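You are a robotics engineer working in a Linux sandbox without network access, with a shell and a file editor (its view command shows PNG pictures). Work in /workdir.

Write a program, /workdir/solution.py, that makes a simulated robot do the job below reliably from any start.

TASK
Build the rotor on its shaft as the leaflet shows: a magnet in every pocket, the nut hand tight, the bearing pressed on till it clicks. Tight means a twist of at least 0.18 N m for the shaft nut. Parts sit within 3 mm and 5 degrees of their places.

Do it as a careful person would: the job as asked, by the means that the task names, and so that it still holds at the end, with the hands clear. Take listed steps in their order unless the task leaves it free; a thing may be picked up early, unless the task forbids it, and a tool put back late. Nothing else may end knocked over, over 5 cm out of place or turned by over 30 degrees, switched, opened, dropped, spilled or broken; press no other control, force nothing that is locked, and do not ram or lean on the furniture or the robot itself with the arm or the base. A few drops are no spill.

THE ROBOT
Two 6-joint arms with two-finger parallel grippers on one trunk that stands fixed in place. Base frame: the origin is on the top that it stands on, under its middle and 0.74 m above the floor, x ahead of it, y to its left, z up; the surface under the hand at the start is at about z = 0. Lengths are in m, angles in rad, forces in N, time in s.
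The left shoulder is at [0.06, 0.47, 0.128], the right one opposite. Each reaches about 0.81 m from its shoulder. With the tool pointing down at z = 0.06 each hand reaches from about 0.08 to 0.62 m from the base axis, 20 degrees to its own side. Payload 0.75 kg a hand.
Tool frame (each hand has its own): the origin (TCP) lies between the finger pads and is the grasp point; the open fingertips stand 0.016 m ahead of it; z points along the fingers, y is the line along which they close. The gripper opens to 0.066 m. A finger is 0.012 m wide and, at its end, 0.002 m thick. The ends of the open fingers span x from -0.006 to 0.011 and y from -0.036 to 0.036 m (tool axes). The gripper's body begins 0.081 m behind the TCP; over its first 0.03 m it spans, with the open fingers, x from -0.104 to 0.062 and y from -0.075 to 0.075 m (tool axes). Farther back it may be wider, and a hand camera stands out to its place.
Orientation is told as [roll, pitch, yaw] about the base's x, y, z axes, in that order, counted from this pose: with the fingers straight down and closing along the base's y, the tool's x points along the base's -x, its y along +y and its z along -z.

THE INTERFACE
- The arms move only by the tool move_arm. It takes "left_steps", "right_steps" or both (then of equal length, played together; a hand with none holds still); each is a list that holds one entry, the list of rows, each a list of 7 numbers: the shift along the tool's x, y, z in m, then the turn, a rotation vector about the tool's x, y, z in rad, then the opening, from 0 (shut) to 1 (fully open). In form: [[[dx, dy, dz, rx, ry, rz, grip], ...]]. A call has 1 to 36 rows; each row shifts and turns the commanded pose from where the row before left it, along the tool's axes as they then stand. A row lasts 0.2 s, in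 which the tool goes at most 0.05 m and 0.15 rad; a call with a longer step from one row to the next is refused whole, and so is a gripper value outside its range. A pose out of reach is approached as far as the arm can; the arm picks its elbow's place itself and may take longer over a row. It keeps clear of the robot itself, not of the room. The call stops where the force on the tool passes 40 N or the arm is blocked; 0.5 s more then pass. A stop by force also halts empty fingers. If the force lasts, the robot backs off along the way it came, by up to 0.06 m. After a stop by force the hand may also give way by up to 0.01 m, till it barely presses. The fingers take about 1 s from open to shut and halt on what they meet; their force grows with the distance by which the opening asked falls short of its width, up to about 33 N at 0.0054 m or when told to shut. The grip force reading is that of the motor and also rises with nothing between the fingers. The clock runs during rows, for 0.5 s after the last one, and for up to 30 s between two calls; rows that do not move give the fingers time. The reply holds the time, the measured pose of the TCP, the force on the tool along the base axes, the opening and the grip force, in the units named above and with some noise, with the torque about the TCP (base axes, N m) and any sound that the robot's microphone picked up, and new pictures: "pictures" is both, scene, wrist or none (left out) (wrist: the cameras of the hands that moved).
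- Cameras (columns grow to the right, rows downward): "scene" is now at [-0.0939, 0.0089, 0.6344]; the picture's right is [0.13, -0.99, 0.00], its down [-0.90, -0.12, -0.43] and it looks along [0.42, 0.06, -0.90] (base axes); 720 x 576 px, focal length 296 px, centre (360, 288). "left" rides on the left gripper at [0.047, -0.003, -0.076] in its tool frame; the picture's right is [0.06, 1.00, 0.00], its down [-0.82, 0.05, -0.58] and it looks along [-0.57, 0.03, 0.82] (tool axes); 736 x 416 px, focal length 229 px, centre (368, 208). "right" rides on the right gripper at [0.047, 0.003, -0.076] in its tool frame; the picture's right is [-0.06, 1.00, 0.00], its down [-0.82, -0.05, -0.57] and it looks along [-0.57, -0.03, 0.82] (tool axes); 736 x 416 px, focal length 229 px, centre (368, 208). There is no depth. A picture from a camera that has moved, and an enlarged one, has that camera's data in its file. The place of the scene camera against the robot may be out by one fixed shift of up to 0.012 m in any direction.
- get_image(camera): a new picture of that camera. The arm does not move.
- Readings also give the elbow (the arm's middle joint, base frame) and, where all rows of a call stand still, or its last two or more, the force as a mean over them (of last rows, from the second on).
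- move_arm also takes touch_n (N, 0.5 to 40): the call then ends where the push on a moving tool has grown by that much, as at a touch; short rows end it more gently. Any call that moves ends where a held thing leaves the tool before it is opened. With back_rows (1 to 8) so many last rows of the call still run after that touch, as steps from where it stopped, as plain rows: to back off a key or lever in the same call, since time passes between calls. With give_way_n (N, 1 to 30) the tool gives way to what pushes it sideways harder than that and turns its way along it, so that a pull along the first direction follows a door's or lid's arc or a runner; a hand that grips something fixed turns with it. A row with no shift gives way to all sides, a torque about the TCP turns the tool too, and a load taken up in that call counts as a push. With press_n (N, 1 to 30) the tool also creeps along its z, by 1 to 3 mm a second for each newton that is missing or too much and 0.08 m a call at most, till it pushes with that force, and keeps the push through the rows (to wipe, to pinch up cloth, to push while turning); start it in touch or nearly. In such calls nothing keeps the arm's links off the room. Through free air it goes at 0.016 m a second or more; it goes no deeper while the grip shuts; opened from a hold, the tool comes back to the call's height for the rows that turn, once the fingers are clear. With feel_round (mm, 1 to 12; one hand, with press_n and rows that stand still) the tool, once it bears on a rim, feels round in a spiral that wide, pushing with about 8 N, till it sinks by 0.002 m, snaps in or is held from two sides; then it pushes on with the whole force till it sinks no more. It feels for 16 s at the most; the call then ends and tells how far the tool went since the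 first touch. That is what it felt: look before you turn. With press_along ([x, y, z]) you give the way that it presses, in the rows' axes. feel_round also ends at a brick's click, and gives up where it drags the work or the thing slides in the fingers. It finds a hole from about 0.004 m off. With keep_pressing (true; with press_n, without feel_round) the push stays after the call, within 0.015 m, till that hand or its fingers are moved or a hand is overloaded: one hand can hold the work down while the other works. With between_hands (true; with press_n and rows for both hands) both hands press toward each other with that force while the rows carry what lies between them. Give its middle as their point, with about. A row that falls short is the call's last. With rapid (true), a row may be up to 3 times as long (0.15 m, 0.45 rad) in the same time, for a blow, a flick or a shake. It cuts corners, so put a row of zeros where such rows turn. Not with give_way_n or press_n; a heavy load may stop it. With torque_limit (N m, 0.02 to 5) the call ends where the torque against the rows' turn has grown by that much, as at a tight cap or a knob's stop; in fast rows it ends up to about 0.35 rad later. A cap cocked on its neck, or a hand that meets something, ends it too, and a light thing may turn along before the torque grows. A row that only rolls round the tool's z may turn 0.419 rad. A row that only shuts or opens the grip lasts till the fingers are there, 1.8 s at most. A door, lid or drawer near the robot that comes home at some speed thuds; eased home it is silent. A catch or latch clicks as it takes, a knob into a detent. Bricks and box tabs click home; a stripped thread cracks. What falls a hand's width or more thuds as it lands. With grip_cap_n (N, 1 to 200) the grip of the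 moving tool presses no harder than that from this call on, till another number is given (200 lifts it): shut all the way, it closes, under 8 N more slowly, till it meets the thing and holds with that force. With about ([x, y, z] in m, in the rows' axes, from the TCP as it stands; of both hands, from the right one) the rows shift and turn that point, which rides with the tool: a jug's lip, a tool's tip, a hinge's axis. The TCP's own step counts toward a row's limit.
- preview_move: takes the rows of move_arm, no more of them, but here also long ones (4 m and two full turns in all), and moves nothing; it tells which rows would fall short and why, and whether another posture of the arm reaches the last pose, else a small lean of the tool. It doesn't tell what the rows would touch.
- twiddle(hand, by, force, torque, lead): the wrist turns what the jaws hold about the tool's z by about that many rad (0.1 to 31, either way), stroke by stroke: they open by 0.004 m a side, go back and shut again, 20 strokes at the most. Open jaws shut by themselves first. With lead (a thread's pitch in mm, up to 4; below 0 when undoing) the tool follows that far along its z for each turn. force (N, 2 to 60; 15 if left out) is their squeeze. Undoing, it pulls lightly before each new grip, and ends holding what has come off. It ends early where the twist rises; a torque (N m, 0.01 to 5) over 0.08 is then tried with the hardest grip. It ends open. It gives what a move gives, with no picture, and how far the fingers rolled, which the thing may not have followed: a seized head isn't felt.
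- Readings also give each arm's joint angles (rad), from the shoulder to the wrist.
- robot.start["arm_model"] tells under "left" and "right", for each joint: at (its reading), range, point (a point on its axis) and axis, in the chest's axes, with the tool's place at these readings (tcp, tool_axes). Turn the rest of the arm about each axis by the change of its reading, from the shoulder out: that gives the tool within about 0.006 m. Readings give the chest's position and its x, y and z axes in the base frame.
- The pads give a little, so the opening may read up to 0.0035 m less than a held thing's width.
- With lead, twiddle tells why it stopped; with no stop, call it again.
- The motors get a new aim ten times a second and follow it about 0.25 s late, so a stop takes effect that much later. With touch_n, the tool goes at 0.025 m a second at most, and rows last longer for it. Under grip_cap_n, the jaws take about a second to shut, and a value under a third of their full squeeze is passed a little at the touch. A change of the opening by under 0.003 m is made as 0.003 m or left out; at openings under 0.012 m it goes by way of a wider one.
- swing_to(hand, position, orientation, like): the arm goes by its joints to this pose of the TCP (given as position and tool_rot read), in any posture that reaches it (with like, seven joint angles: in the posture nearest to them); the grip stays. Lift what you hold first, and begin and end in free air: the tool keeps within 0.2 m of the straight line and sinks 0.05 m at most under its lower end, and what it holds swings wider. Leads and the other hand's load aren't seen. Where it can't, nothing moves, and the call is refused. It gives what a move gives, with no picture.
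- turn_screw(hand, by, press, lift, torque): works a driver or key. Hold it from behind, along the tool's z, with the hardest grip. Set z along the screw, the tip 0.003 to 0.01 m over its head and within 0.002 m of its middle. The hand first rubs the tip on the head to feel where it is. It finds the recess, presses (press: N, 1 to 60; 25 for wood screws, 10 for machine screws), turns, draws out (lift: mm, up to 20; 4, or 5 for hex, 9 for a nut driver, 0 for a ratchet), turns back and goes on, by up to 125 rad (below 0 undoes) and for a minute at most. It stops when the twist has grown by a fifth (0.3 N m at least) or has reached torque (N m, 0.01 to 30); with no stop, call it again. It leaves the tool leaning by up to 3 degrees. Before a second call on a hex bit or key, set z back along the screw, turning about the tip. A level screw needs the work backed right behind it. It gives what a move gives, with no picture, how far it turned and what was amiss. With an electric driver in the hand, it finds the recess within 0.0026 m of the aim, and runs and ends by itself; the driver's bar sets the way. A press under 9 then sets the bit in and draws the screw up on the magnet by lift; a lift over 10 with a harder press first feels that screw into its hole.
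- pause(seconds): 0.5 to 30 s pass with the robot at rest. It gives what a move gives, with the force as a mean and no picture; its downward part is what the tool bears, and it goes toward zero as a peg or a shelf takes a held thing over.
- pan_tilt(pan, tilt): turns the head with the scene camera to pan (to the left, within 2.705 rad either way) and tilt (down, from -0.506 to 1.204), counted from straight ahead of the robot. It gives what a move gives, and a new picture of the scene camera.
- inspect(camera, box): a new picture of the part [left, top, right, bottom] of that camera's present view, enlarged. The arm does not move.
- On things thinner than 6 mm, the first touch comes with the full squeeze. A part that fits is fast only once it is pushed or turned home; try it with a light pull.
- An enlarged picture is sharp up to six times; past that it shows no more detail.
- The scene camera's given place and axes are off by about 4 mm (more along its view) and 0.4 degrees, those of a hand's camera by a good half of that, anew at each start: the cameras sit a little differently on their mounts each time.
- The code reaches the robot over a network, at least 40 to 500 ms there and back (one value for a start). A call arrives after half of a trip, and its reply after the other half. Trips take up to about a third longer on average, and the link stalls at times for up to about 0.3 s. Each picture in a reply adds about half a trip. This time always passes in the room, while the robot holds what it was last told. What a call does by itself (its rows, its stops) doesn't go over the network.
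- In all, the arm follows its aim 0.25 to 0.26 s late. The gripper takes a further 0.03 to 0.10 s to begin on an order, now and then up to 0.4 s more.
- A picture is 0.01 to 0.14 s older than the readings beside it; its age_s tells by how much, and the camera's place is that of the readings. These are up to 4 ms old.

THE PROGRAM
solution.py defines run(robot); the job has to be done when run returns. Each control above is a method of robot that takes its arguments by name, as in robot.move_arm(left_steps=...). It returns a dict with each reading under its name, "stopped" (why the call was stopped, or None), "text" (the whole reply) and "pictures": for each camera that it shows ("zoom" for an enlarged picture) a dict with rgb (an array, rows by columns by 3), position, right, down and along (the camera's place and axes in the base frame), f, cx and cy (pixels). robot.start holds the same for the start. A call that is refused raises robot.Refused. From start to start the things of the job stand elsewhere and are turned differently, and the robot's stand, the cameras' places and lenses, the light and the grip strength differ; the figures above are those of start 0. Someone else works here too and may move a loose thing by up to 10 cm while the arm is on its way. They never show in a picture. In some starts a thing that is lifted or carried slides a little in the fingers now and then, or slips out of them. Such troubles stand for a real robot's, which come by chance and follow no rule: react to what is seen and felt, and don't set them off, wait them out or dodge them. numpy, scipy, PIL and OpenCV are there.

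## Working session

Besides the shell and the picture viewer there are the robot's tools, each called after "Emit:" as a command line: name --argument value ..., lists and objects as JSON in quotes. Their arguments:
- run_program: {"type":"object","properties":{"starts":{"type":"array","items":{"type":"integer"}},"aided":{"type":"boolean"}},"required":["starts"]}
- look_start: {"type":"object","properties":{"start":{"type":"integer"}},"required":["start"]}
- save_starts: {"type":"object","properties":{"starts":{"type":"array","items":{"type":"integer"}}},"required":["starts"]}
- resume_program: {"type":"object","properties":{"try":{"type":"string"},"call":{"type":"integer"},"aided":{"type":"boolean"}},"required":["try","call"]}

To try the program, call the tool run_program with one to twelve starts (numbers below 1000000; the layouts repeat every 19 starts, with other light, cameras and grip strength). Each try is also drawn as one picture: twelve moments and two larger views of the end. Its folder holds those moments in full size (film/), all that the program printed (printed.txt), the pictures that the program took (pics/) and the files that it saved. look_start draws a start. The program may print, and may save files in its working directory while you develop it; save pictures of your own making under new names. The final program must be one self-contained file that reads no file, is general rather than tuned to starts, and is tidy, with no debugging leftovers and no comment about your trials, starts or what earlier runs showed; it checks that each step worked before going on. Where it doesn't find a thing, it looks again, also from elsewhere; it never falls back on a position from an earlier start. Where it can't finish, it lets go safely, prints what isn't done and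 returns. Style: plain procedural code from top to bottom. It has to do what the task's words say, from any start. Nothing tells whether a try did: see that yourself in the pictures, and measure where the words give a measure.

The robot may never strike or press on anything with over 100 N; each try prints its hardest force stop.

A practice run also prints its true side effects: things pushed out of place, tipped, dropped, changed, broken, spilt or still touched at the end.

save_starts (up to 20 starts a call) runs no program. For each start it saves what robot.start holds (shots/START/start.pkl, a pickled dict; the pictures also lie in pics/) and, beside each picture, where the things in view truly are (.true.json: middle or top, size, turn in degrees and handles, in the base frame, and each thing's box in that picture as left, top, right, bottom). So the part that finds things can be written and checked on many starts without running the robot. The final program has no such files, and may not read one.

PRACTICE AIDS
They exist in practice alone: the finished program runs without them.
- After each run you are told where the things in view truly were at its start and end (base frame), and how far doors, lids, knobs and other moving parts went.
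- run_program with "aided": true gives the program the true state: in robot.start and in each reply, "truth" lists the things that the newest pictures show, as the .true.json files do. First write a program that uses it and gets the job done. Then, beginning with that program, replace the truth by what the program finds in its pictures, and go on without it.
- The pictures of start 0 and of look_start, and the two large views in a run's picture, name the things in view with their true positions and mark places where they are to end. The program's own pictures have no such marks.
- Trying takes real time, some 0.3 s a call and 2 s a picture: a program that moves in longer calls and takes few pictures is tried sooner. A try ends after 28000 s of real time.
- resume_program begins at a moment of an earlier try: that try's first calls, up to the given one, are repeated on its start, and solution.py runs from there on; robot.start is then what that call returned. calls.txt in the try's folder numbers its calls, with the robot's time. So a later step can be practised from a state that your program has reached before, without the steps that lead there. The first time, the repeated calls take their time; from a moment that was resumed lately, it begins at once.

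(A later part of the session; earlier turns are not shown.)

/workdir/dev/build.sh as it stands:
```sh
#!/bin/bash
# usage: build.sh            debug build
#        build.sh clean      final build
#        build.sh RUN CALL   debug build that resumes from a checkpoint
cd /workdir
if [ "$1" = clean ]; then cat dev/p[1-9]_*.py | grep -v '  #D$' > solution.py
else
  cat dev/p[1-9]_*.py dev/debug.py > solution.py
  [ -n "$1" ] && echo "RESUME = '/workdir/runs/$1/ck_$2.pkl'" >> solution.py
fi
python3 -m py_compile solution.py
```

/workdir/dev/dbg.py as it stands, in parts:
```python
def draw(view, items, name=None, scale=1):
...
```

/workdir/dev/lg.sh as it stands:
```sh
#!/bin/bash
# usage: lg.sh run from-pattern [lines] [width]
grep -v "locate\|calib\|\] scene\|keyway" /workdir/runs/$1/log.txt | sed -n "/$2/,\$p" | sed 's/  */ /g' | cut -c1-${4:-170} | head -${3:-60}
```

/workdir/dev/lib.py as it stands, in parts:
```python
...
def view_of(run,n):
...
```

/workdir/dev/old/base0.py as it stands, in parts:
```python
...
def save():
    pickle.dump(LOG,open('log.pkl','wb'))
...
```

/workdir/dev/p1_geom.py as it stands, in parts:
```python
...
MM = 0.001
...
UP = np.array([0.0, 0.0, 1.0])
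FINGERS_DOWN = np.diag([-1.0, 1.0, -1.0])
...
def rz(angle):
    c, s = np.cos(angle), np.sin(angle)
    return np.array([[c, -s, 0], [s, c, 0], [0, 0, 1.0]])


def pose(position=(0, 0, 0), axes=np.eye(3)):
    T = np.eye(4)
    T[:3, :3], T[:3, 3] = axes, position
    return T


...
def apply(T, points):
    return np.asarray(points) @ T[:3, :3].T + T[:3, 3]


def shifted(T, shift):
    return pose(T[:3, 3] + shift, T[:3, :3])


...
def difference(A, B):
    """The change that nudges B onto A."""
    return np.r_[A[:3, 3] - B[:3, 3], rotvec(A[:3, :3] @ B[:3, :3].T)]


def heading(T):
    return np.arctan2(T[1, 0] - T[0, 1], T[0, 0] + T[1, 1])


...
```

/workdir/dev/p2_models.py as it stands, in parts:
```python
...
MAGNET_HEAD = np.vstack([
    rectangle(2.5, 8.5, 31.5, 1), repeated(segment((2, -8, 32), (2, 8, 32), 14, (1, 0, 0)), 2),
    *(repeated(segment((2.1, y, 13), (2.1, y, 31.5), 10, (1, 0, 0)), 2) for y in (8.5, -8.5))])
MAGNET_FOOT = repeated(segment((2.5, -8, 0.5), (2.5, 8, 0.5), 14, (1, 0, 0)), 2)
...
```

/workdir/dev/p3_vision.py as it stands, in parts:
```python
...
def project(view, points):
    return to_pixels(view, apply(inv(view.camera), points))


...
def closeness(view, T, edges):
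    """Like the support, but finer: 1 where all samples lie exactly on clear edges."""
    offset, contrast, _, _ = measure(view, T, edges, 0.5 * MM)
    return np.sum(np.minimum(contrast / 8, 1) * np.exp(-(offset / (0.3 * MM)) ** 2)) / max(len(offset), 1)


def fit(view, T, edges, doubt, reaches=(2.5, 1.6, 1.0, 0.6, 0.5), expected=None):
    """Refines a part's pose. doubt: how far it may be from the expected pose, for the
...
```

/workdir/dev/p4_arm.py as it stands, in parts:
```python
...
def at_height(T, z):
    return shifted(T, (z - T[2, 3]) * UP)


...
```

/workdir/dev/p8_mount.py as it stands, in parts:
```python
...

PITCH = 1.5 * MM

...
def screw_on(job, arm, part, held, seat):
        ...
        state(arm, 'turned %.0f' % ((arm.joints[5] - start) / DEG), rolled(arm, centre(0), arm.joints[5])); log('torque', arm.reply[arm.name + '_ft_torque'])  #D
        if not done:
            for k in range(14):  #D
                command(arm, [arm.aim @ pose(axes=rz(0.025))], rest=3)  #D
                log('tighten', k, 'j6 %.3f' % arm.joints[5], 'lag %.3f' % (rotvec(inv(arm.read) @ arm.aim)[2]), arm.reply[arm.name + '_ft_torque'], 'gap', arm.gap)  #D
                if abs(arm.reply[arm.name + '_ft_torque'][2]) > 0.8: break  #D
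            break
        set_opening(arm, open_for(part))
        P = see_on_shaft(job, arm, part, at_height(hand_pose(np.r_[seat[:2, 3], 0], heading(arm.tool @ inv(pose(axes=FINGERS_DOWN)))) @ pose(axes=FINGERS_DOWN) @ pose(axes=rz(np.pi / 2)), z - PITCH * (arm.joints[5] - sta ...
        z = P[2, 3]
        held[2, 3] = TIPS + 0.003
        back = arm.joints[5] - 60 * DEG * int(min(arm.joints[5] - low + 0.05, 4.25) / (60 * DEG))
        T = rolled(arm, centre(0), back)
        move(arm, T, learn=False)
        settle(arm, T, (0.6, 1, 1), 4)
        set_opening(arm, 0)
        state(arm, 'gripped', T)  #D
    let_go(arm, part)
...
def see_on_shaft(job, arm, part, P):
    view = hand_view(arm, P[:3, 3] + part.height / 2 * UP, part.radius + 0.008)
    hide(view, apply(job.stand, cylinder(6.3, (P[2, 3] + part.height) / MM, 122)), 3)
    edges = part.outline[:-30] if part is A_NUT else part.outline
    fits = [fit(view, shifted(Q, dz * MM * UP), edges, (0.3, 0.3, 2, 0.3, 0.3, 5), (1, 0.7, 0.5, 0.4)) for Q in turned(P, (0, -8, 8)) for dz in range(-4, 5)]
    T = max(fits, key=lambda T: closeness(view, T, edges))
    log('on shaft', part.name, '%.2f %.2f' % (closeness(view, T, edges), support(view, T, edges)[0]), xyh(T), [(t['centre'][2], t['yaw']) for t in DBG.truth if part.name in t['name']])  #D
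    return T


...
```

```bash
cd /workdir; cat > tmp/t9.py <<'E'
exec(open('/workdir/dev/lib.py').read())
ims=[]; E=np.vstack([MAGNET_HEAD,MAGNET_FOOT])
for run,n in (('015_start8',136),('015_start8',141),('015_start8',155),('015_start8',168)):
    v,m=view_of(run,n); T=m['items'][0][1]; v.camera=m['arm']['mount']; v.hidden[:]=0
    if n==136: T0=T; c=project(v,apply(T,(0,0,0.018))).astype(int)*2
    for z in (0,1.5,3,4.5):
        P=fit(v,shifted(T0,z*MM*UP),E,(0.4,0.5,1.5,0.5,0.5,1.5),(1,0.6,0.5,0.4)); print(n,z,(difference(P,T0)/U).round(1),'%.2f'%closeness(v,P,E))
    im=draw(v,[(T,E)],scale=2); im=np.pad(im,((300,300),(300,300),(0,0)))[c[1]+60:c[1]+540,c[0]+60:c[0]+540]
    ims.append(im)
Image.fromarray(np.hstack(ims)).save('tmp/m.png')
E
python3 tmp/t9.py
```

```text
136 0 [-0.   0.  -0.1 -0.  -0.1 -0. ] 0.70
136 1.5 [-0.1 -0.   0.1 -0.  -0.1  0. ] 0.70
136 3 [-0.1 -0.   1.6  0.  -0.  -0.1] 0.39
136 4.5 [-0.  -0.   3.5 -0.  -0.   0.3] 0.23
141 0 [-0.  -0.1  1.3  0.1 -0.2 -0.4] 0.67
141 1.5 [-0.1 -0.1  1.5  0.1 -0.1 -0.5] 0.67
141 3 [-0.2 -0.1  1.8  0.1  0.  -0.5] 0.68
141 4.5 [-0.1 -0.1  3.2  0.   0.  -0.1] 0.37
155 0 [-0.2  0.   1.  -0.  -0.6  0.4] 0.70
155 1.5 [-0.2  0.   1.1 -0.  -0.5  0.4] 0.70
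155 3 [-0.6  0.   3.1  0.1  0.5 -0.1] 0.68
155 4.5 [-0.1 -0.   3.1  0.1  0.1 -0. ] 0.38
168 0 [-0.1  0.   0.8 -0.  -0.3  0.1] 0.69
168 1.5 [-0.1 -0.   0.9 -0.  -0.3  0.1] 0.69
168 3 [-0.2 -0.   1.4  0.  -0.  -0.3] 0.69
168 4.5 [-0.2 -0.   2.7  0.1 -0.3 -0.1] 0.40
```

View /workdir/tmp/m.png

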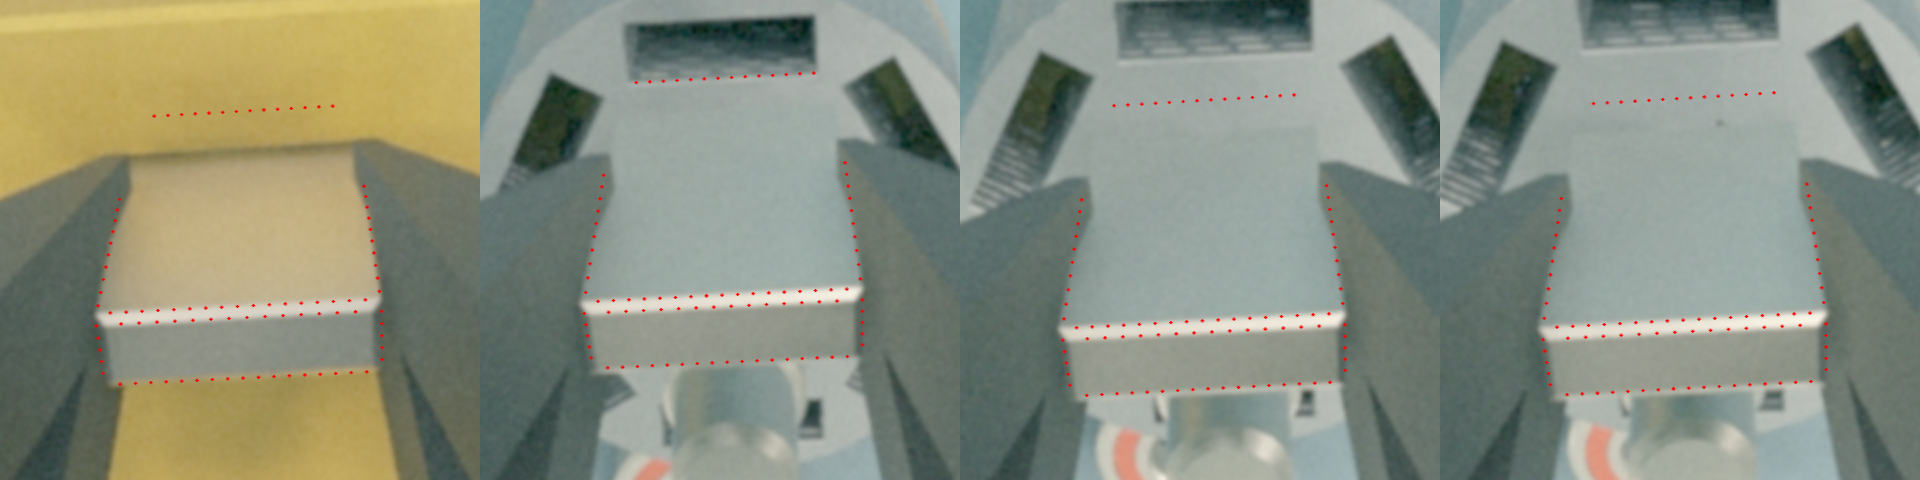

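```bash
cd /workdir; python3 - <<'E'
p='dev/p8_mount.py'; s=open(p).read()
a=s.index("        P = see_on_shaft(job, arm, part, at_height(hand_pose"); b=s.index("        z = P[2, 3]")
s=s[:a]+'''        P = see_on_shaft(job, arm, part, pose(np.r_[seat[:2, 3], z - PITCH * (arm.joints[5] - start) / (2 * np.pi)], rz(heading(arm.tool @ pose(axes=FINGERS_DOWN)))))
'''+s[b:]
s=s.replace("PITCH = 1.5 * MM","PITCH = 1.25 * MM").replace("for dz in range(-4, 5)","for dz in range(-2, 3)")
open(p,'w').write(s)
E
dev/build.sh 015_start8 456
```

```text
(no output)
```

Emit:
resume_program --try "015_start8" --call 456 --aided true

```text
start 8: the program ran to its end; ended at 1112 s after 81 calls; force stops 0; side effects: none; picture: runs/016_start8/film.png
truly, at the start (base frame, m): lamination stack middle [0.316, 0.062, 0.016], turned 76.0 degrees; brass end disc middle [0.165, 0.092, 0.017], turned -120.0 degrees; brass end disc middle [0.165, 0.188, 0.017], turned -40.0 degrees; magnet blank middle [0.172, -0.19, 0.02], turned -90.0 degrees; magnet blank middle [0.172, -0.24, 0.02], turned -90.0 degrees; magnet blank middle [0.172, -0.29, 0.02], turned -90.0 degrees; magnet blank middle [0.228, -0.19, 0.02], turned -90.0 degrees; magnet blank middle [0.228, -0.24, 0.02], turned -90.0 degrees; magnet blank middle [0.228, -0.29, 0.02], turned -90.0 degrees; shaft nut middle [0.282, -0.114, 0.005], turned -85.0 degrees; rotor bearing middle [0.28, -0.017, 0.005], turned 103.0 degrees; rotor leaflet middle [0.477, -0.124, 0.133], turned -88.0 degrees; clipboard middle [0.465, 0.41, 0.009], turned -95.0 degrees
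truly, at the end (base frame, m): lamination stack middle [0.2, -0.05, 0.066], turned -92.0 degrees; brass end disc middle [0.2, -0.05, 0.085], turned -93.0 degrees; brass end disc middle [0.2, -0.05, 0.047], turned -92.0 degrees; shaft nut middle [0.2, -0.05, 0.099], turned -152.0 degrees; rotor bearing middle [0.28, -0.017, 0.005], turned 103.0 degrees; clipboard middle [0.465, 0.41, 0.009], turned -95.0 degrees; rotor leaflet middle [0.477, -0.124, 0.133], turned -88.0 degrees
```

```bash
cd /workdir; dev/lg.sh 016_start8 "reached" 90 150 | grep -v "glide\|\] torque" | head -32; N=$(grep "on shaft" runs/016_start8/log.txt | sed 's/\[ *\([0-9]*\).*/\1/' | head -3); python3 dev/show.py 016_start8 $N -c 3 -s 0.8 -k 1
```

```text
[492 986s] reached 95.68304346883602 range -165.0 165.0 [[0.2, -0.05, 0.101]]
[493 995s] turned 233 z 112.7 [-0.8 -1.1 -1.1 -0.3 0.2 0. ] F [-0.72, -1.62, 5.24] gap 23.1
[495 997s] on shaft nut 0.40 0.55 [200.7 -50.3 99.5 12.2 0. ] [(0.101, -54.0)]
[501 1013s] gripped z 118.8 [ 1. -0.8 -0. -0.2 0.2 -0.2] F [0.29, 2.27, -0.1] gap 23.1
[502 1021s] turned 232 z 117.9 [-1.7 0.2 -0.9 0.3 0.1 0.1] F [1.83, 5.73, -0.54] gap 23.1
[504 1023s] on shaft nut 0.44 0.48 [200.5 -50.2 101.2 -45.7 0. ] [(0.1, 75.0)]
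[510 1040s] gripped z 120.3 [-0.8 -1.1 -0.1 -0.2 0.1 0.3] F [1.98, 4.78, 0.44] gap 11.6
[511 1048s] turned 230 z 121.1 [ 1.9 -3.1 0.6 -0.3 -0. -0.3] F [1.27, -0.73, 2.1] gap 11.6
[513 1050s] on shaft nut 0.42 0.44 [200.8 -50.2 99.8 -45.5 0. ] [(0.1, 74.0)]
[516 1063s] gripped z 117.8 [ 1.3 -0.5 -1.3 0. -0. -0.1] F [1.03, 2.28, 0.41] gap 23.1
[517 1070s] turned 232 z 117.1 [-2.1 -0.1 -1.9 -0.1 0.1 0.2] F [2.27, 5.0, -5.14] gap 23.1
[519 1072s] on shaft nut 0.42 0.40 [200.7 -50.6 100.7 -32. 0. ] [(0.099, -152.0)]
[525 1090s] gripped z 121.3 [ 1.6 -0. 1.4 0.3 0. 0.3] F [-0.3, 0.11, 2.27] gap 11.7
[526 1096s] >> move_arm ['stopped in row 22 (right hand): the held thing left the tool; the commanded pose is now the measured one']
[526 1096s] SLIPPED nut [array([270.3, 436.9, 225.8, -41.1, 178.2]), array([192. , -60.6, 121.7, 87. , 177.4])]
```

View /workdir/tmp/m.png

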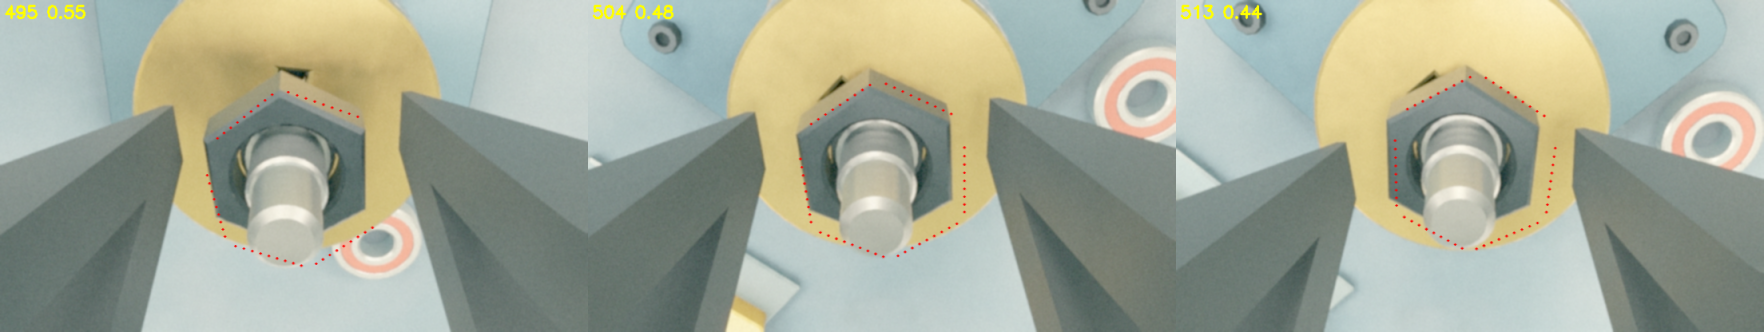

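```bash
cd /workdir; ls; ls dev; wc -l dev/*.py; cat dev/build.sh
```

```text
__pycache__
dev
pics
runs
shots
solution.py
start0
tmp
build.sh
dbg.py
debug.py
lg.sh
lib.py
old
p1_geom.py
p2_models.py
p3_vision.py
p4_arm.py
p5_look.py
p6_plan.py
p7_handle.py
p8_mount.py
p9_run.py
show.py
   11 dev/dbg.py
   99 dev/debug.py
   37 dev/lib.py
  104 dev/p1_geom.py
  133 dev/p2_models.py
  192 dev/p3_vision.py
  197 dev/p4_arm.py
  147 dev/p5_look.py
   72 dev/p6_plan.py
  100 dev/p7_handle.py
  175 dev/p8_mount.py
   65 dev/p9_run.py
   21 dev/show.py
 1353 total
#!/bin/bash
# usage: build.sh            debug build
#        build.sh clean      final build
#        build.sh RUN CALL   debug build that resumes from a checkpoint
cd /workdir
if [ "$1" = clean ]; then cat dev/p[1-9]_*.py | grep -v '  #D$' > solution.py
else
  cat dev/p[1-9]_*.py dev/debug.py > solution.py
  [ -n "$1" ] && echo "RESUME = '/workdir/runs/$1/ck_$2.pkl'" >> solution.py
fi
python3 -m py_compile solution.py
```

```bash
cd /workdir/dev; cat p1_geom.py p2_models.py p3_vision.py
```

```text
"""Builds the rotor: disc, stack, six magnets, disc, nut, bearing."""
from types import SimpleNamespace

import cv2
import numpy as np
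from scipy.optimize import least_squares
from scipy.spatial import ConvexHull
from scipy.spatial.transform import Rotation


class Trouble(Exception):
    """Something that keeps the job from being finished."""


class Slipped(Exception):
    """The part has left the fingers."""


# ---------------------------------------------------------------- geometry
# A pose is a 4 x 4 matrix. A part's frame has its origin in the middle of its underside.

MM = 0.001
DEG = np.pi / 180
UP = np.array([0.0, 0.0, 1.0])
FINGERS_DOWN = np.diag([-1.0, 1.0, -1.0])
FULL_GAP = 0.066
TIPS = 0.0163  # from the TCP on to the fingertips
WRIST = 0.2  # from the TCP back to the wrist
STRETCH = 0.6  # the farthest that the wrist goes from the shoulder
CRUISE = 0.175  # the TCP's height on the way, clear of the shaft with any part in the hand


def rot(vector):
    return Rotation.from_rotvec(vector).as_matrix()


def rotvec(matrix):
    return Rotation.from_matrix(matrix[:3, :3]).as_rotvec()


def rz(angle):
    c, s = np.cos(angle), np.sin(angle)
    return np.array([[c, -s, 0], [s, c, 0], [0, 0, 1.0]])


def pose(position=(0, 0, 0), axes=np.eye(3)):
    T = np.eye(4)
    T[:3, :3], T[:3, 3] = axes, position
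    return T


def inv(T):
    return pose(-T[:3, :3].T @ T[:3, 3], T[:3, :3].T)


def apply(T, points):
    return np.asarray(points) @ T[:3, :3].T + T[:3, 3]


def shifted(T, shift):
    return pose(T[:3, 3] + shift, T[:3, :3])


def nudged(T, change):
    """The pose shifted by change[:3] and turned about its own origin by change[3:]."""
    return pose(T[:3, 3] + change[:3], rot(change[3:]) @ T[:3, :3])


def difference(A, B):
    """The change that nudges B onto A."""
    return np.r_[A[:3, 3] - B[:3, 3], rotvec(A[:3, :3] @ B[:3, :3].T)]


def heading(T):
    return np.arctan2(T[1, 0] - T[0, 1], T[0, 0] + T[1, 1])


def lean(T):
    return np.arccos(np.clip(T[2, 2], -1, 1))


def wrap(angle, period=2 * np.pi):
    return (angle + period / 2) % period - period / 2


def norm(vectors):
    return np.linalg.norm(vectors, axis=-1)


def unit(vectors):
    return vectors / np.maximum(norm(vectors), 1e-12)[..., None]


def grid(half, step, heights=(0.0,)):
    """Shifts that fill a level square."""
    line = np.arange(-round(half / step), round(half / step) + 1) * step
    return np.stack(np.meshgrid(line, line, heights), -1).reshape(-1, 3)


# The part of the table that is searched, in square cells.
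CELL = 0.16
CELLS = np.array([(x, y, 0) for x in np.arange(-0.04, 0.5, CELL) for y in np.arange(-0.4, 0.41, CELL)])


# ---------------------------------------------------------------- outlines of the parts (sizes in mm)
# An outline has a row for each sample of an edge: its point, its tangent, the side from which it
# is seen, and the colour that grows outward across it (zero where any contrast will do).

ANY = np.zeros(3)
DARK = np.array([0.58, 0.58, 0.58])
YELLOW = np.array([-0.6, -0.2, 0.8])
RED = np.array([-0.8, 0.6, 0.2])


def level_edge(points, tangents, z, seen, colour):
    count = len(points)
    tangents = np.c_[tangents, np.zeros(count)]
    outward = np.cross(tangents, UP)
    side = {"top": np.tile(UP, (count, 1)), "near": outward, "far": -outward}[seen]
    return np.c_[points * MM, np.full(count, z * MM), tangents, side, np.tile(colour, (count, 1))]


def ring(radius, z, count, seen="top", colour=ANY, at=(0, 0), arc=(0, 360)):
    a = (arc[0] + (np.arange(count) + 0.5) / count * (arc[1] - arc[0])) * DEG
    return level_edge(radius * np.c_[np.cos(a), np.sin(a)] + at, np.c_[-np.sin(a), np.cos(a)], z, seen, colour)


def chain(corners, z, step, seen="top", colour=ANY):
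    """Straight level edges from corner to corner, counterclockwise."""
    edges = []
    for a, b in zip(np.array(corners[:-1], float), np.array(corners[1:], float)):
        along = np.linspace(0, 1, max(2, round(norm(b - a) / step)) + 2)[1:-1, None]
        edges.append(level_edge(a + along * (b - a), np.tile(unit(b - a), (len(along), 1)), z, seen, colour))
    return np.vstack(edges)


def rectangle(hx, hy, z, step, seen="top", colour=ANY, at=(0, 0)):
    return chain(np.array([(hx, -hy), (hx, hy), (-hx, hy), (-hx, -hy), (hx, -hy)]) + at, z, step, seen, colour)


def hexagon(radius, z, step, seen="top", colour=ANY):
    a = np.arange(7) * 60 * DEG
    return chain(radius * np.c_[np.cos(a), np.sin(a)], z, step, seen, colour)


def segment(a, b, count, side, colour=ANY):
    a, b = np.array(a) * MM, np.array(b) * MM
    along = np.linspace(0, 1, count + 2)[1:-1, None]
    return np.c_[a + along * (b - a), np.tile(np.r_[unit(b - a), side, colour], (count, 1))]


def placed(T, edges):
    R = T[:3, :3]
    return np.c_[apply(T, edges[:, :3]), edges[:, 3:6] @ R.T, edges[:, 6:9] @ R.T, edges[:, 9:]]


def repeated(edges, count):
    return np.vstack([placed(pose(axes=rz(2 * np.pi * k / count)), edges) for k in range(count)])


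def cylinder(radius, z0, z1):
    """Corner points of a solid, for hiding what lies behind it."""
    return np.vstack([ring(radius, z, 24)[:, :3] for z in (z0, z1)])


def cuboid(xs, ys, zs):
    return np.stack(np.meshgrid(xs, ys, zs), -1).reshape(-1, 3) * MM


# The key and all keyways point along their part's x.
STAND_BASE = np.vstack([
    rectangle(54.4, 54.4, 11.7, 9, "far"), rectangle(55, 55, 0, 9, "near"),
    repeated(np.vstack([ring(4.35, 15.2, 14, "far", DARK, (43, 43)), ring(4.35, 12, 14, "near", DARK, (43, 43))]), 4),
    ring(23.9, 12, 36, "near", DARK), ring(23.9, 23.6, 36, "far", DARK)])
STAND_TIP = np.vstack([ring(5.02, 120.5, 24), ring(3.9, 122.1, 16, "near"), ring(6.04, 109.3, 20, "near")])
STAND = np.vstack([STAND_BASE, ring(13, 43.2, 24), STAND_TIP])
STAND_SOLIDS = [(23.5, 12, 24), (17, 26, 33), (13, 34, 43), (9, 44, 98), (6.5, 99, 109), (5.5, 110, 122)]

TRAY = np.vstack([rectangle(42, 72, 13, 9, "far", YELLOW), rectangle(42, 72, 3, 9, "near", YELLOW)])
TRAY_SLOTS = [pose((x * MM, y * MM, 4 * MM)) for y in (50, 0, -50) for x in (-28, 28)]

DISC_RIM = np.vstack([ring(27, 5.4, 60, "far", YELLOW), ring(27, 0.6, 60, "near", YELLOW)])
DISC_KEYWAY = chain([(8.3, -2.95), (11.3, -2.95), (11.3, 2.95), (8.3, 2.95)], 5.6, 0.7)

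STACK_POCKETS = placed(pose(axes=rz(30 * DEG)), repeated(rectangle(2.73, 8.76, 32, 2.2, "top", DARK, (20.74, 0)), 6))
STACK_KEYWAY = chain([(8, -2.62), (10.75, -2.62), (10.75, 2.62), (8, 2.62)], 32, 0.9, "top", DARK)
STACK = np.vstack([ring(27, 32, 48), ring(27, 0, 36, "near"), STACK_POCKETS, ring(8.18, 32, 20, "top", DARK, arc=(25, 335))])

NUT = np.vstack([hexagon(13.86, 8.25, 1.6, "far", DARK), hexagon(13.86, 0.75, 1.6, "near", DARK), ring(8.25, 8.25, 30)])

BEARING = np.vstack([ring(16, 9.2, 36, "far"), ring(13.3, 10, 48, "top", RED), ring(9.43, 10, 36, "top", -RED)])

MAGNET_HEAD = np.vstack([
    rectangle(2.5, 8.5, 31.5, 1), repeated(segment((2, -8, 32), (2, 8, 32), 14, (1, 0, 0)), 2),
    *(repeated(segment((2.1, y, 13), (2.1, y, 31.5), 10, (1, 0, 0)), 2) for y in (8.5, -8.5))])
MAGNET_FOOT = repeated(segment((2.5, -8, 0.5), (2.5, 8, 0.5), 14, (1, 0, 0)), 2)
POCKETS = [pose(axes=rz((30 + 60 * k) * DEG)) @ pose((20.74 * MM, 0, 0)) for k in range(6)]


def finger_edges(gap):
    """The fingertips' outline as the hand's camera sees it, in the tool's frame."""
    edges = []
    for side in (1, -1):
        y = side * gap / 2 / MM
        corners = [(14.53, y + side * 14.6, -13.7), (8.48, y + side * 1.25, 16.3), (8.48, y, 16.3), (-1.42, y, 16.3), (-8.17, y, -23.7)]
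        for k in (0, 2, 3):
            a, b = corners[k:k + 2][::side]
            edges.append(segment(a, b, 14, (0, 0, -1), DARK))
    return np.vstack(edges)


def finger_solids(gap):
    """Corner points of each finger, in the tool's frame."""
    sections = [((-1.7, 8.7), 2, 16.5), ((-8.5, 15), 15.5, -14), ((-20, 27), 27, -50), ((-24, 26), 27, -68)]
    return [np.vstack([cuboid(xs, side * (gap / 2 / MM + np.array([0, thick])), [z]) for xs, thick, z in sections])
            for side in (1, -1)]


def kind(name, outline, period, radius, height, width, tips, pad=3.5, detail=np.zeros((0, 12)), rests=(0, 12)):
    """period: the turn after which the outline repeats (degrees, 0 if round). width: across the grip.
    tips: the fingertips' height over the underside. pad: the part's place along the tool's x.
    detail: more edges, for a close look. rests: the heights on which it may lie."""
    return SimpleNamespace(name=name, outline=outline, period=period, radius=radius * MM, height=height * MM, width=width * MM,
                           tips=tips * MM, pad=pad * MM, detail=detail, rests=np.array(rests) * MM)


A_STAND = kind("stand", STAND_BASE, 90, 78, 122, 0, 0, rests=(0,))
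A_TRAY = kind("tray", TRAY, 180, 84, 36, 0, 0, rests=(0,))
A_DISC = kind("disc", DISC_RIM, 0, 27, 6, 54, 0, detail=DISC_KEYWAY, rests=(14, 0))
A_STACK = kind("stack", STACK, 60, 27, 32, 54, 12, detail=STACK_KEYWAY)
A_MAGNET = kind("magnet", MAGNET_HEAD, 180, 9, 32, 17, 14, detail=MAGNET_FOOT, rests=(4, 0))
A_NUT = kind("nut", NUT, 60, 14, 9, 24, 1.5, pad=0)
A_BEARING = kind("bearing", BEARING, 0, 16, 10, 32, 1.5)
LOOSE = (A_DISC, A_STACK, A_MAGNET, A_NUT, A_BEARING)
KEYED = ("disc", "stack")


# ---------------------------------------------------------------- finding outlines in pictures


def camera_pose(picture):
    axes = np.c_[picture["right"], picture["down"], picture["along"]]
    return pose(picture["position"], Rotation.from_matrix(axes).as_matrix())


def make_view(picture, camera):
    """A picture with its camera's pose. Square roots of the colours even out dark and light."""
    image = cv2.GaussianBlur(np.sqrt(picture["rgb"].astype(np.float32) * 255), (0, 0), 0.8)
    return SimpleNamespace(image=image, camera=camera, f=picture["f"], hidden=np.zeros(image.shape[:2], np.uint8),
                           centre=np.array([picture["cx"], picture["cy"]]) - 0.5)


def to_pixels(view, points):
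    """Pixels of points that are given in the camera's frame."""
    return points[..., :2] / np.maximum(points[..., 2:], 0.004) * view.f + view.centre


def project(view, points):
    return to_pixels(view, apply(inv(view.camera), points))


def sample(image, pixels):
    pixels = pixels.astype(np.float32)
    return cv2.remap(image, pixels[..., 0], pixels[..., 1], cv2.INTER_LINEAR, borderMode=cv2.BORDER_REPLICATE)


def hide(view, points, margin=2):
    """Marks what a convex solid covers in the view."""
    hull = cv2.convexHull(np.round(project(view, points)).astype(np.int32))
    cv2.fillConvexPoly(view.hidden, hull, 1)
    cv2.polylines(view.hidden, [hull], True, 1, 2 * margin + 1)


def unshaded(view, T, edges, solids):
    """The samples that the part's own upright cylinders (radius, foot, top) leave in sight."""
    P = edges[:, :3] / MM
    ray = apply(inv(T), view.camera[:3, 3]) / MM - P
    keep = np.ones(len(P), bool)
    for radius, foot, top in solids:
        nearest = -np.sum(P[:, :2] * ray[:, :2], 1) / np.sum(ray[:, :2] ** 2, 1)
        along = np.clip(nearest, (foot - P[:, 2]) / ray[:, 2], (top - P[:, 2]) / ray[:, 2])
        keep &= (P[:, 2] > foot + 0.3) | (norm(P[:, :2] + along[:, None] * ray[:, :2]) > radius)
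    return edges[keep]


def facing_samples(view, T, edges):
    """Of the samples that face the camera: point in the camera's frame, pixel, outward normal, colour."""
    E = placed(inv(view.camera) @ T, edges)
    E = E[(np.sum(E[:, 6:9] * unit(E[:, :3]), 1) < -0.04) & (E[:, 2] > 0.02)]
    pixels = to_pixels(view, E[:, :3])
    tangent = unit(to_pixels(view, E[:, :3] + 1e-4 * E[:, 3:6]) - pixels)
    return E[:, :3], pixels, np.c_[-tangent[:, 1], tangent[:, 0]], E[:, 9:]


def in_sight(view, pixels):
    size = np.array(view.hidden.shape[::-1])
    u, v = np.clip(np.round(pixels), 0, size - 1).astype(int).T
    return np.all((pixels > 3) & (pixels < size - 4), 1) & (view.hidden[v, u] == 0)


def nearest_edges(view, pixels, normals, colours, reach, spread):
    """How far along each normal the likeliest edge lies (px), and its contrast (0 for none)."""
    steps = np.arange(-np.ceil(reach) - 1, np.ceil(reach) + 1.1, 0.5)
    across = pixels[:, None] + steps[:, None] * normals[:, None]
    tangents = np.c_[normals[:, 1], -normals[:, 0]][:, None]
    profile = np.mean([sample(view.image, across + k * spread * tangents) for k in (-1, -0.5, 0, 0.5, 1)], 0)
    slope = profile[:, 2:] - profile[:, :-2]
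    slope = np.where(colours.any(1)[:, None], np.einsum("nkc,nc->nk", slope, colours), norm(slope))
    before, here, after, steps = slope[:, :-2], slope[:, 1:-1], slope[:, 2:], steps[2:-2]
    peak = (here >= before) & (here > after) & (here > 2)
    merit = peak * np.sqrt(np.abs(here)) * np.exp(-(steps / reach) ** 2)
    best = np.arange(len(pixels)), merit.argmax(1)
    bend = np.minimum(before[best] - 2 * here[best] + after[best], -1e-6)
    offset = steps[best[1]] + np.clip(0.25 * (before[best] - after[best]) / bend, -0.5, 0.5)
    return offset, here[best] * peak[best]


def measure(view, T, edges, reach):
    """For the samples in sight: offset to the picture's edge (m), its contrast, how the offset
    changes with a nudge of the pose, and the size of a pixel there."""
    points, pixels, normals, colours = facing_samples(view, T, edges)
    seen = in_sight(view, pixels)
    if seen.sum() < 3:
        return np.zeros(0), np.zeros(0), np.zeros((0, 6)), MM
    points, pixels, normals, colours = points[seen], pixels[seen], normals[seen], colours[seen]
    pixel = np.median(points[:, 2]) / view.f
    offset, contrast = nearest_edges(view, pixels, normals, colours, max(reach / pixel, 1.8), np.clip(0.5 * MM / pixel, 1, 4))
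    way = np.c_[normals, -np.sum(normals * points[:, :2], 1) / points[:, 2]] * (view.f * pixel / points[:, 2:])
    way = way @ view.camera[:3, :3].T
    return offset * pixel, contrast, np.c_[way, np.cross(apply(view.camera, points) - T[:3, 3], way)], pixel


def support(view, T, edges):
    """The share of the samples in sight that lie on an edge of the picture, and their number."""
    offset, contrast, _, pixel = measure(view, T, edges, 0.7 * MM)
    good = (contrast > 2.8) & (np.abs(offset) < max(0.35 * MM, pixel))
    return (good.mean() if len(good) else 0.0), len(good)


def closeness(view, T, edges):
    """Like the support, but finer: 1 where all samples lie exactly on clear edges."""
    offset, contrast, _, _ = measure(view, T, edges, 0.5 * MM)
    return np.sum(np.minimum(contrast / 8, 1) * np.exp(-(offset / (0.3 * MM)) ** 2)) / max(len(offset), 1)


def fit(view, T, edges, doubt, reaches=(2.5, 1.6, 1.0, 0.6, 0.5), expected=None):
    """Refines a part's pose. doubt: how far it may be from the expected pose, for the
    shift along (mm) and the turn about (degrees) the base's axes. reaches: in mm."""
    expected = T if expected is None else expected
    firmness = np.diag(1 / (np.array(doubt) * np.repeat([MM, DEG], 3)) ** 2)
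    for reach in reaches:
        offset, contrast, J, pixel = measure(view, T, edges, reach * MM)
        scatter = max(0.25 * reach * MM, 0.6 * pixel)
        away, change = difference(T, expected), np.zeros(6)
        for _ in range(6):
            weight = np.minimum(contrast / 8, 1) / (scatter ** 2 + (offset - J @ change) ** 2) / 3
            change = np.linalg.solve(J.T @ (weight[:, None] * J) + firmness, J.T @ (weight * offset) - firmness @ away)
        T = nudged(T, change)
    return T


def edge_maps(view, scale, colours):
    """For each colour and each of 16 directions, how clearly such an edge runs through each pixel."""
    image = cv2.resize(view.image, None, fx=scale, fy=scale, interpolation=cv2.INTER_AREA)
    gx, gy = (cv2.Sobel(image, cv2.CV_32F, *order) / 8 for order in ((1, 0), (0, 1)))
    hidden = cv2.resize(view.hidden, image.shape[1::-1], interpolation=cv2.INTER_NEAREST) > 0
    maps = np.zeros((len(colours), 16) + image.shape[:2], np.float32)
    for k in range(16):
        c, s = float(np.cos(k * np.pi / 8)), float(np.sin(k * np.pi / 8))
        across, along = c * gx + s * gy, c * gy - s * gx
        for i, colour in enumerate(colours.astype(np.float32)):
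            slope = across @ colour - np.abs(along @ colour) if colour.any() else norm(across) - norm(along)
            clarity = np.where(hidden, 0, np.maximum(slope, 0) / (np.abs(slope) + 4)).astype(np.float32)
            maps[i, k] = cv2.blur(cv2.dilate(clarity, np.ones((3, 3))), (3, 3))
    maps[:, :, hidden] = 0.2
    maps[..., [0, -1], :] = maps[..., [0, -1]] = 0.1
    return maps


def best_places(view, poses, edges, shifts, pixel, count=1, apart=0.02):
    """Tries each pose with each shift, at a coarseness of pixel (m).
    Gives the best results that lie apart from each other."""
    camera = inv(view.camera)
    places = np.array([T[:3, 3] for T in poses])
    scale = min(1.0, max(np.median(apply(camera, places)[:, 2]), 0.08) / view.f / pixel)
    colours = np.unique(edges[:, 9:], axis=0)
    maps = edge_maps(view, scale, colours)
    height, width = maps.shape[2:]
    steps = (shifts @ camera[:3, :3].T).astype(np.float32)
    merits = np.zeros((len(poses), len(shifts)), np.float32)
    for merit, T in zip(merits, poses):
        points, _, normals, wanted = facing_samples(view, T, edges)
        kinds = norm(wanted[:, None] - colours).argmin(1)
        ways = np.round(np.arctan2(normals[:, 1], normals[:, 0]) * 8 / np.pi).astype(int) % 16
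        for point, kind, way in zip(points.astype(np.float32), kinds, ways):
            u, v = ((to_pixels(view, point + steps) + 0.5) * scale).T
            merit += maps[kind, way, np.clip(v, 0, height - 1).astype(int), np.clip(u, 0, width - 1).astype(int)]
        merit /= max(len(points), 1)
    found = []
    while len(found) < count and merits.max() > 0:
        i, k = np.unravel_index(merits.argmax(), merits.shape)
        found.append(shifted(poses[i], shifts[k]))
        merits[norm((places[:, None] + shifts - found[-1][:3, 3])[..., :2]) < apart] = 0
    return found


def turned(T, angles):
    """The pose turned about its own z by each of the angles (degrees)."""
    return [T @ pose(axes=rz(a * DEG)) for a in angles]


def thinned(edges, count):
    return edges[::max(1, len(edges) // count)]


def locate(view, part, centres, half, pixel, count=3):
    """Looks for a part that lies level within half of any of the centres.
    Gives (support, pose) for its likeliest places, best first."""
    turns = np.linspace(0, part.period, int(part.period * DEG * part.radius / (2.5 * pixel)) + 1, endpoint=False)
    poses = [T for centre in centres for T in turned(pose(centre), turns)]
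    found = []
    for T in best_places(view, poses, thinned(part.outline, 110), grid(half, pixel), pixel, count, 1.2 * part.radius):
        edges = unshaded(view, T, part.outline, STAND_SOLIDS if part is A_STAND else [])
        T = fit(view, T, edges, (5, 5, 2, 0.3, 0.3, 10), np.maximum(np.array([2, 1.5, 1, 0.6, 0.4]) * pixel / MM, 0.5))
        share, seen = support(view, T, edges)
        found.append((share * min(1, 2 * seen / max(1, len(facing_samples(view, T, edges)[0]))), T))
    return sorted(found, key=lambda entry: -entry[0])
```

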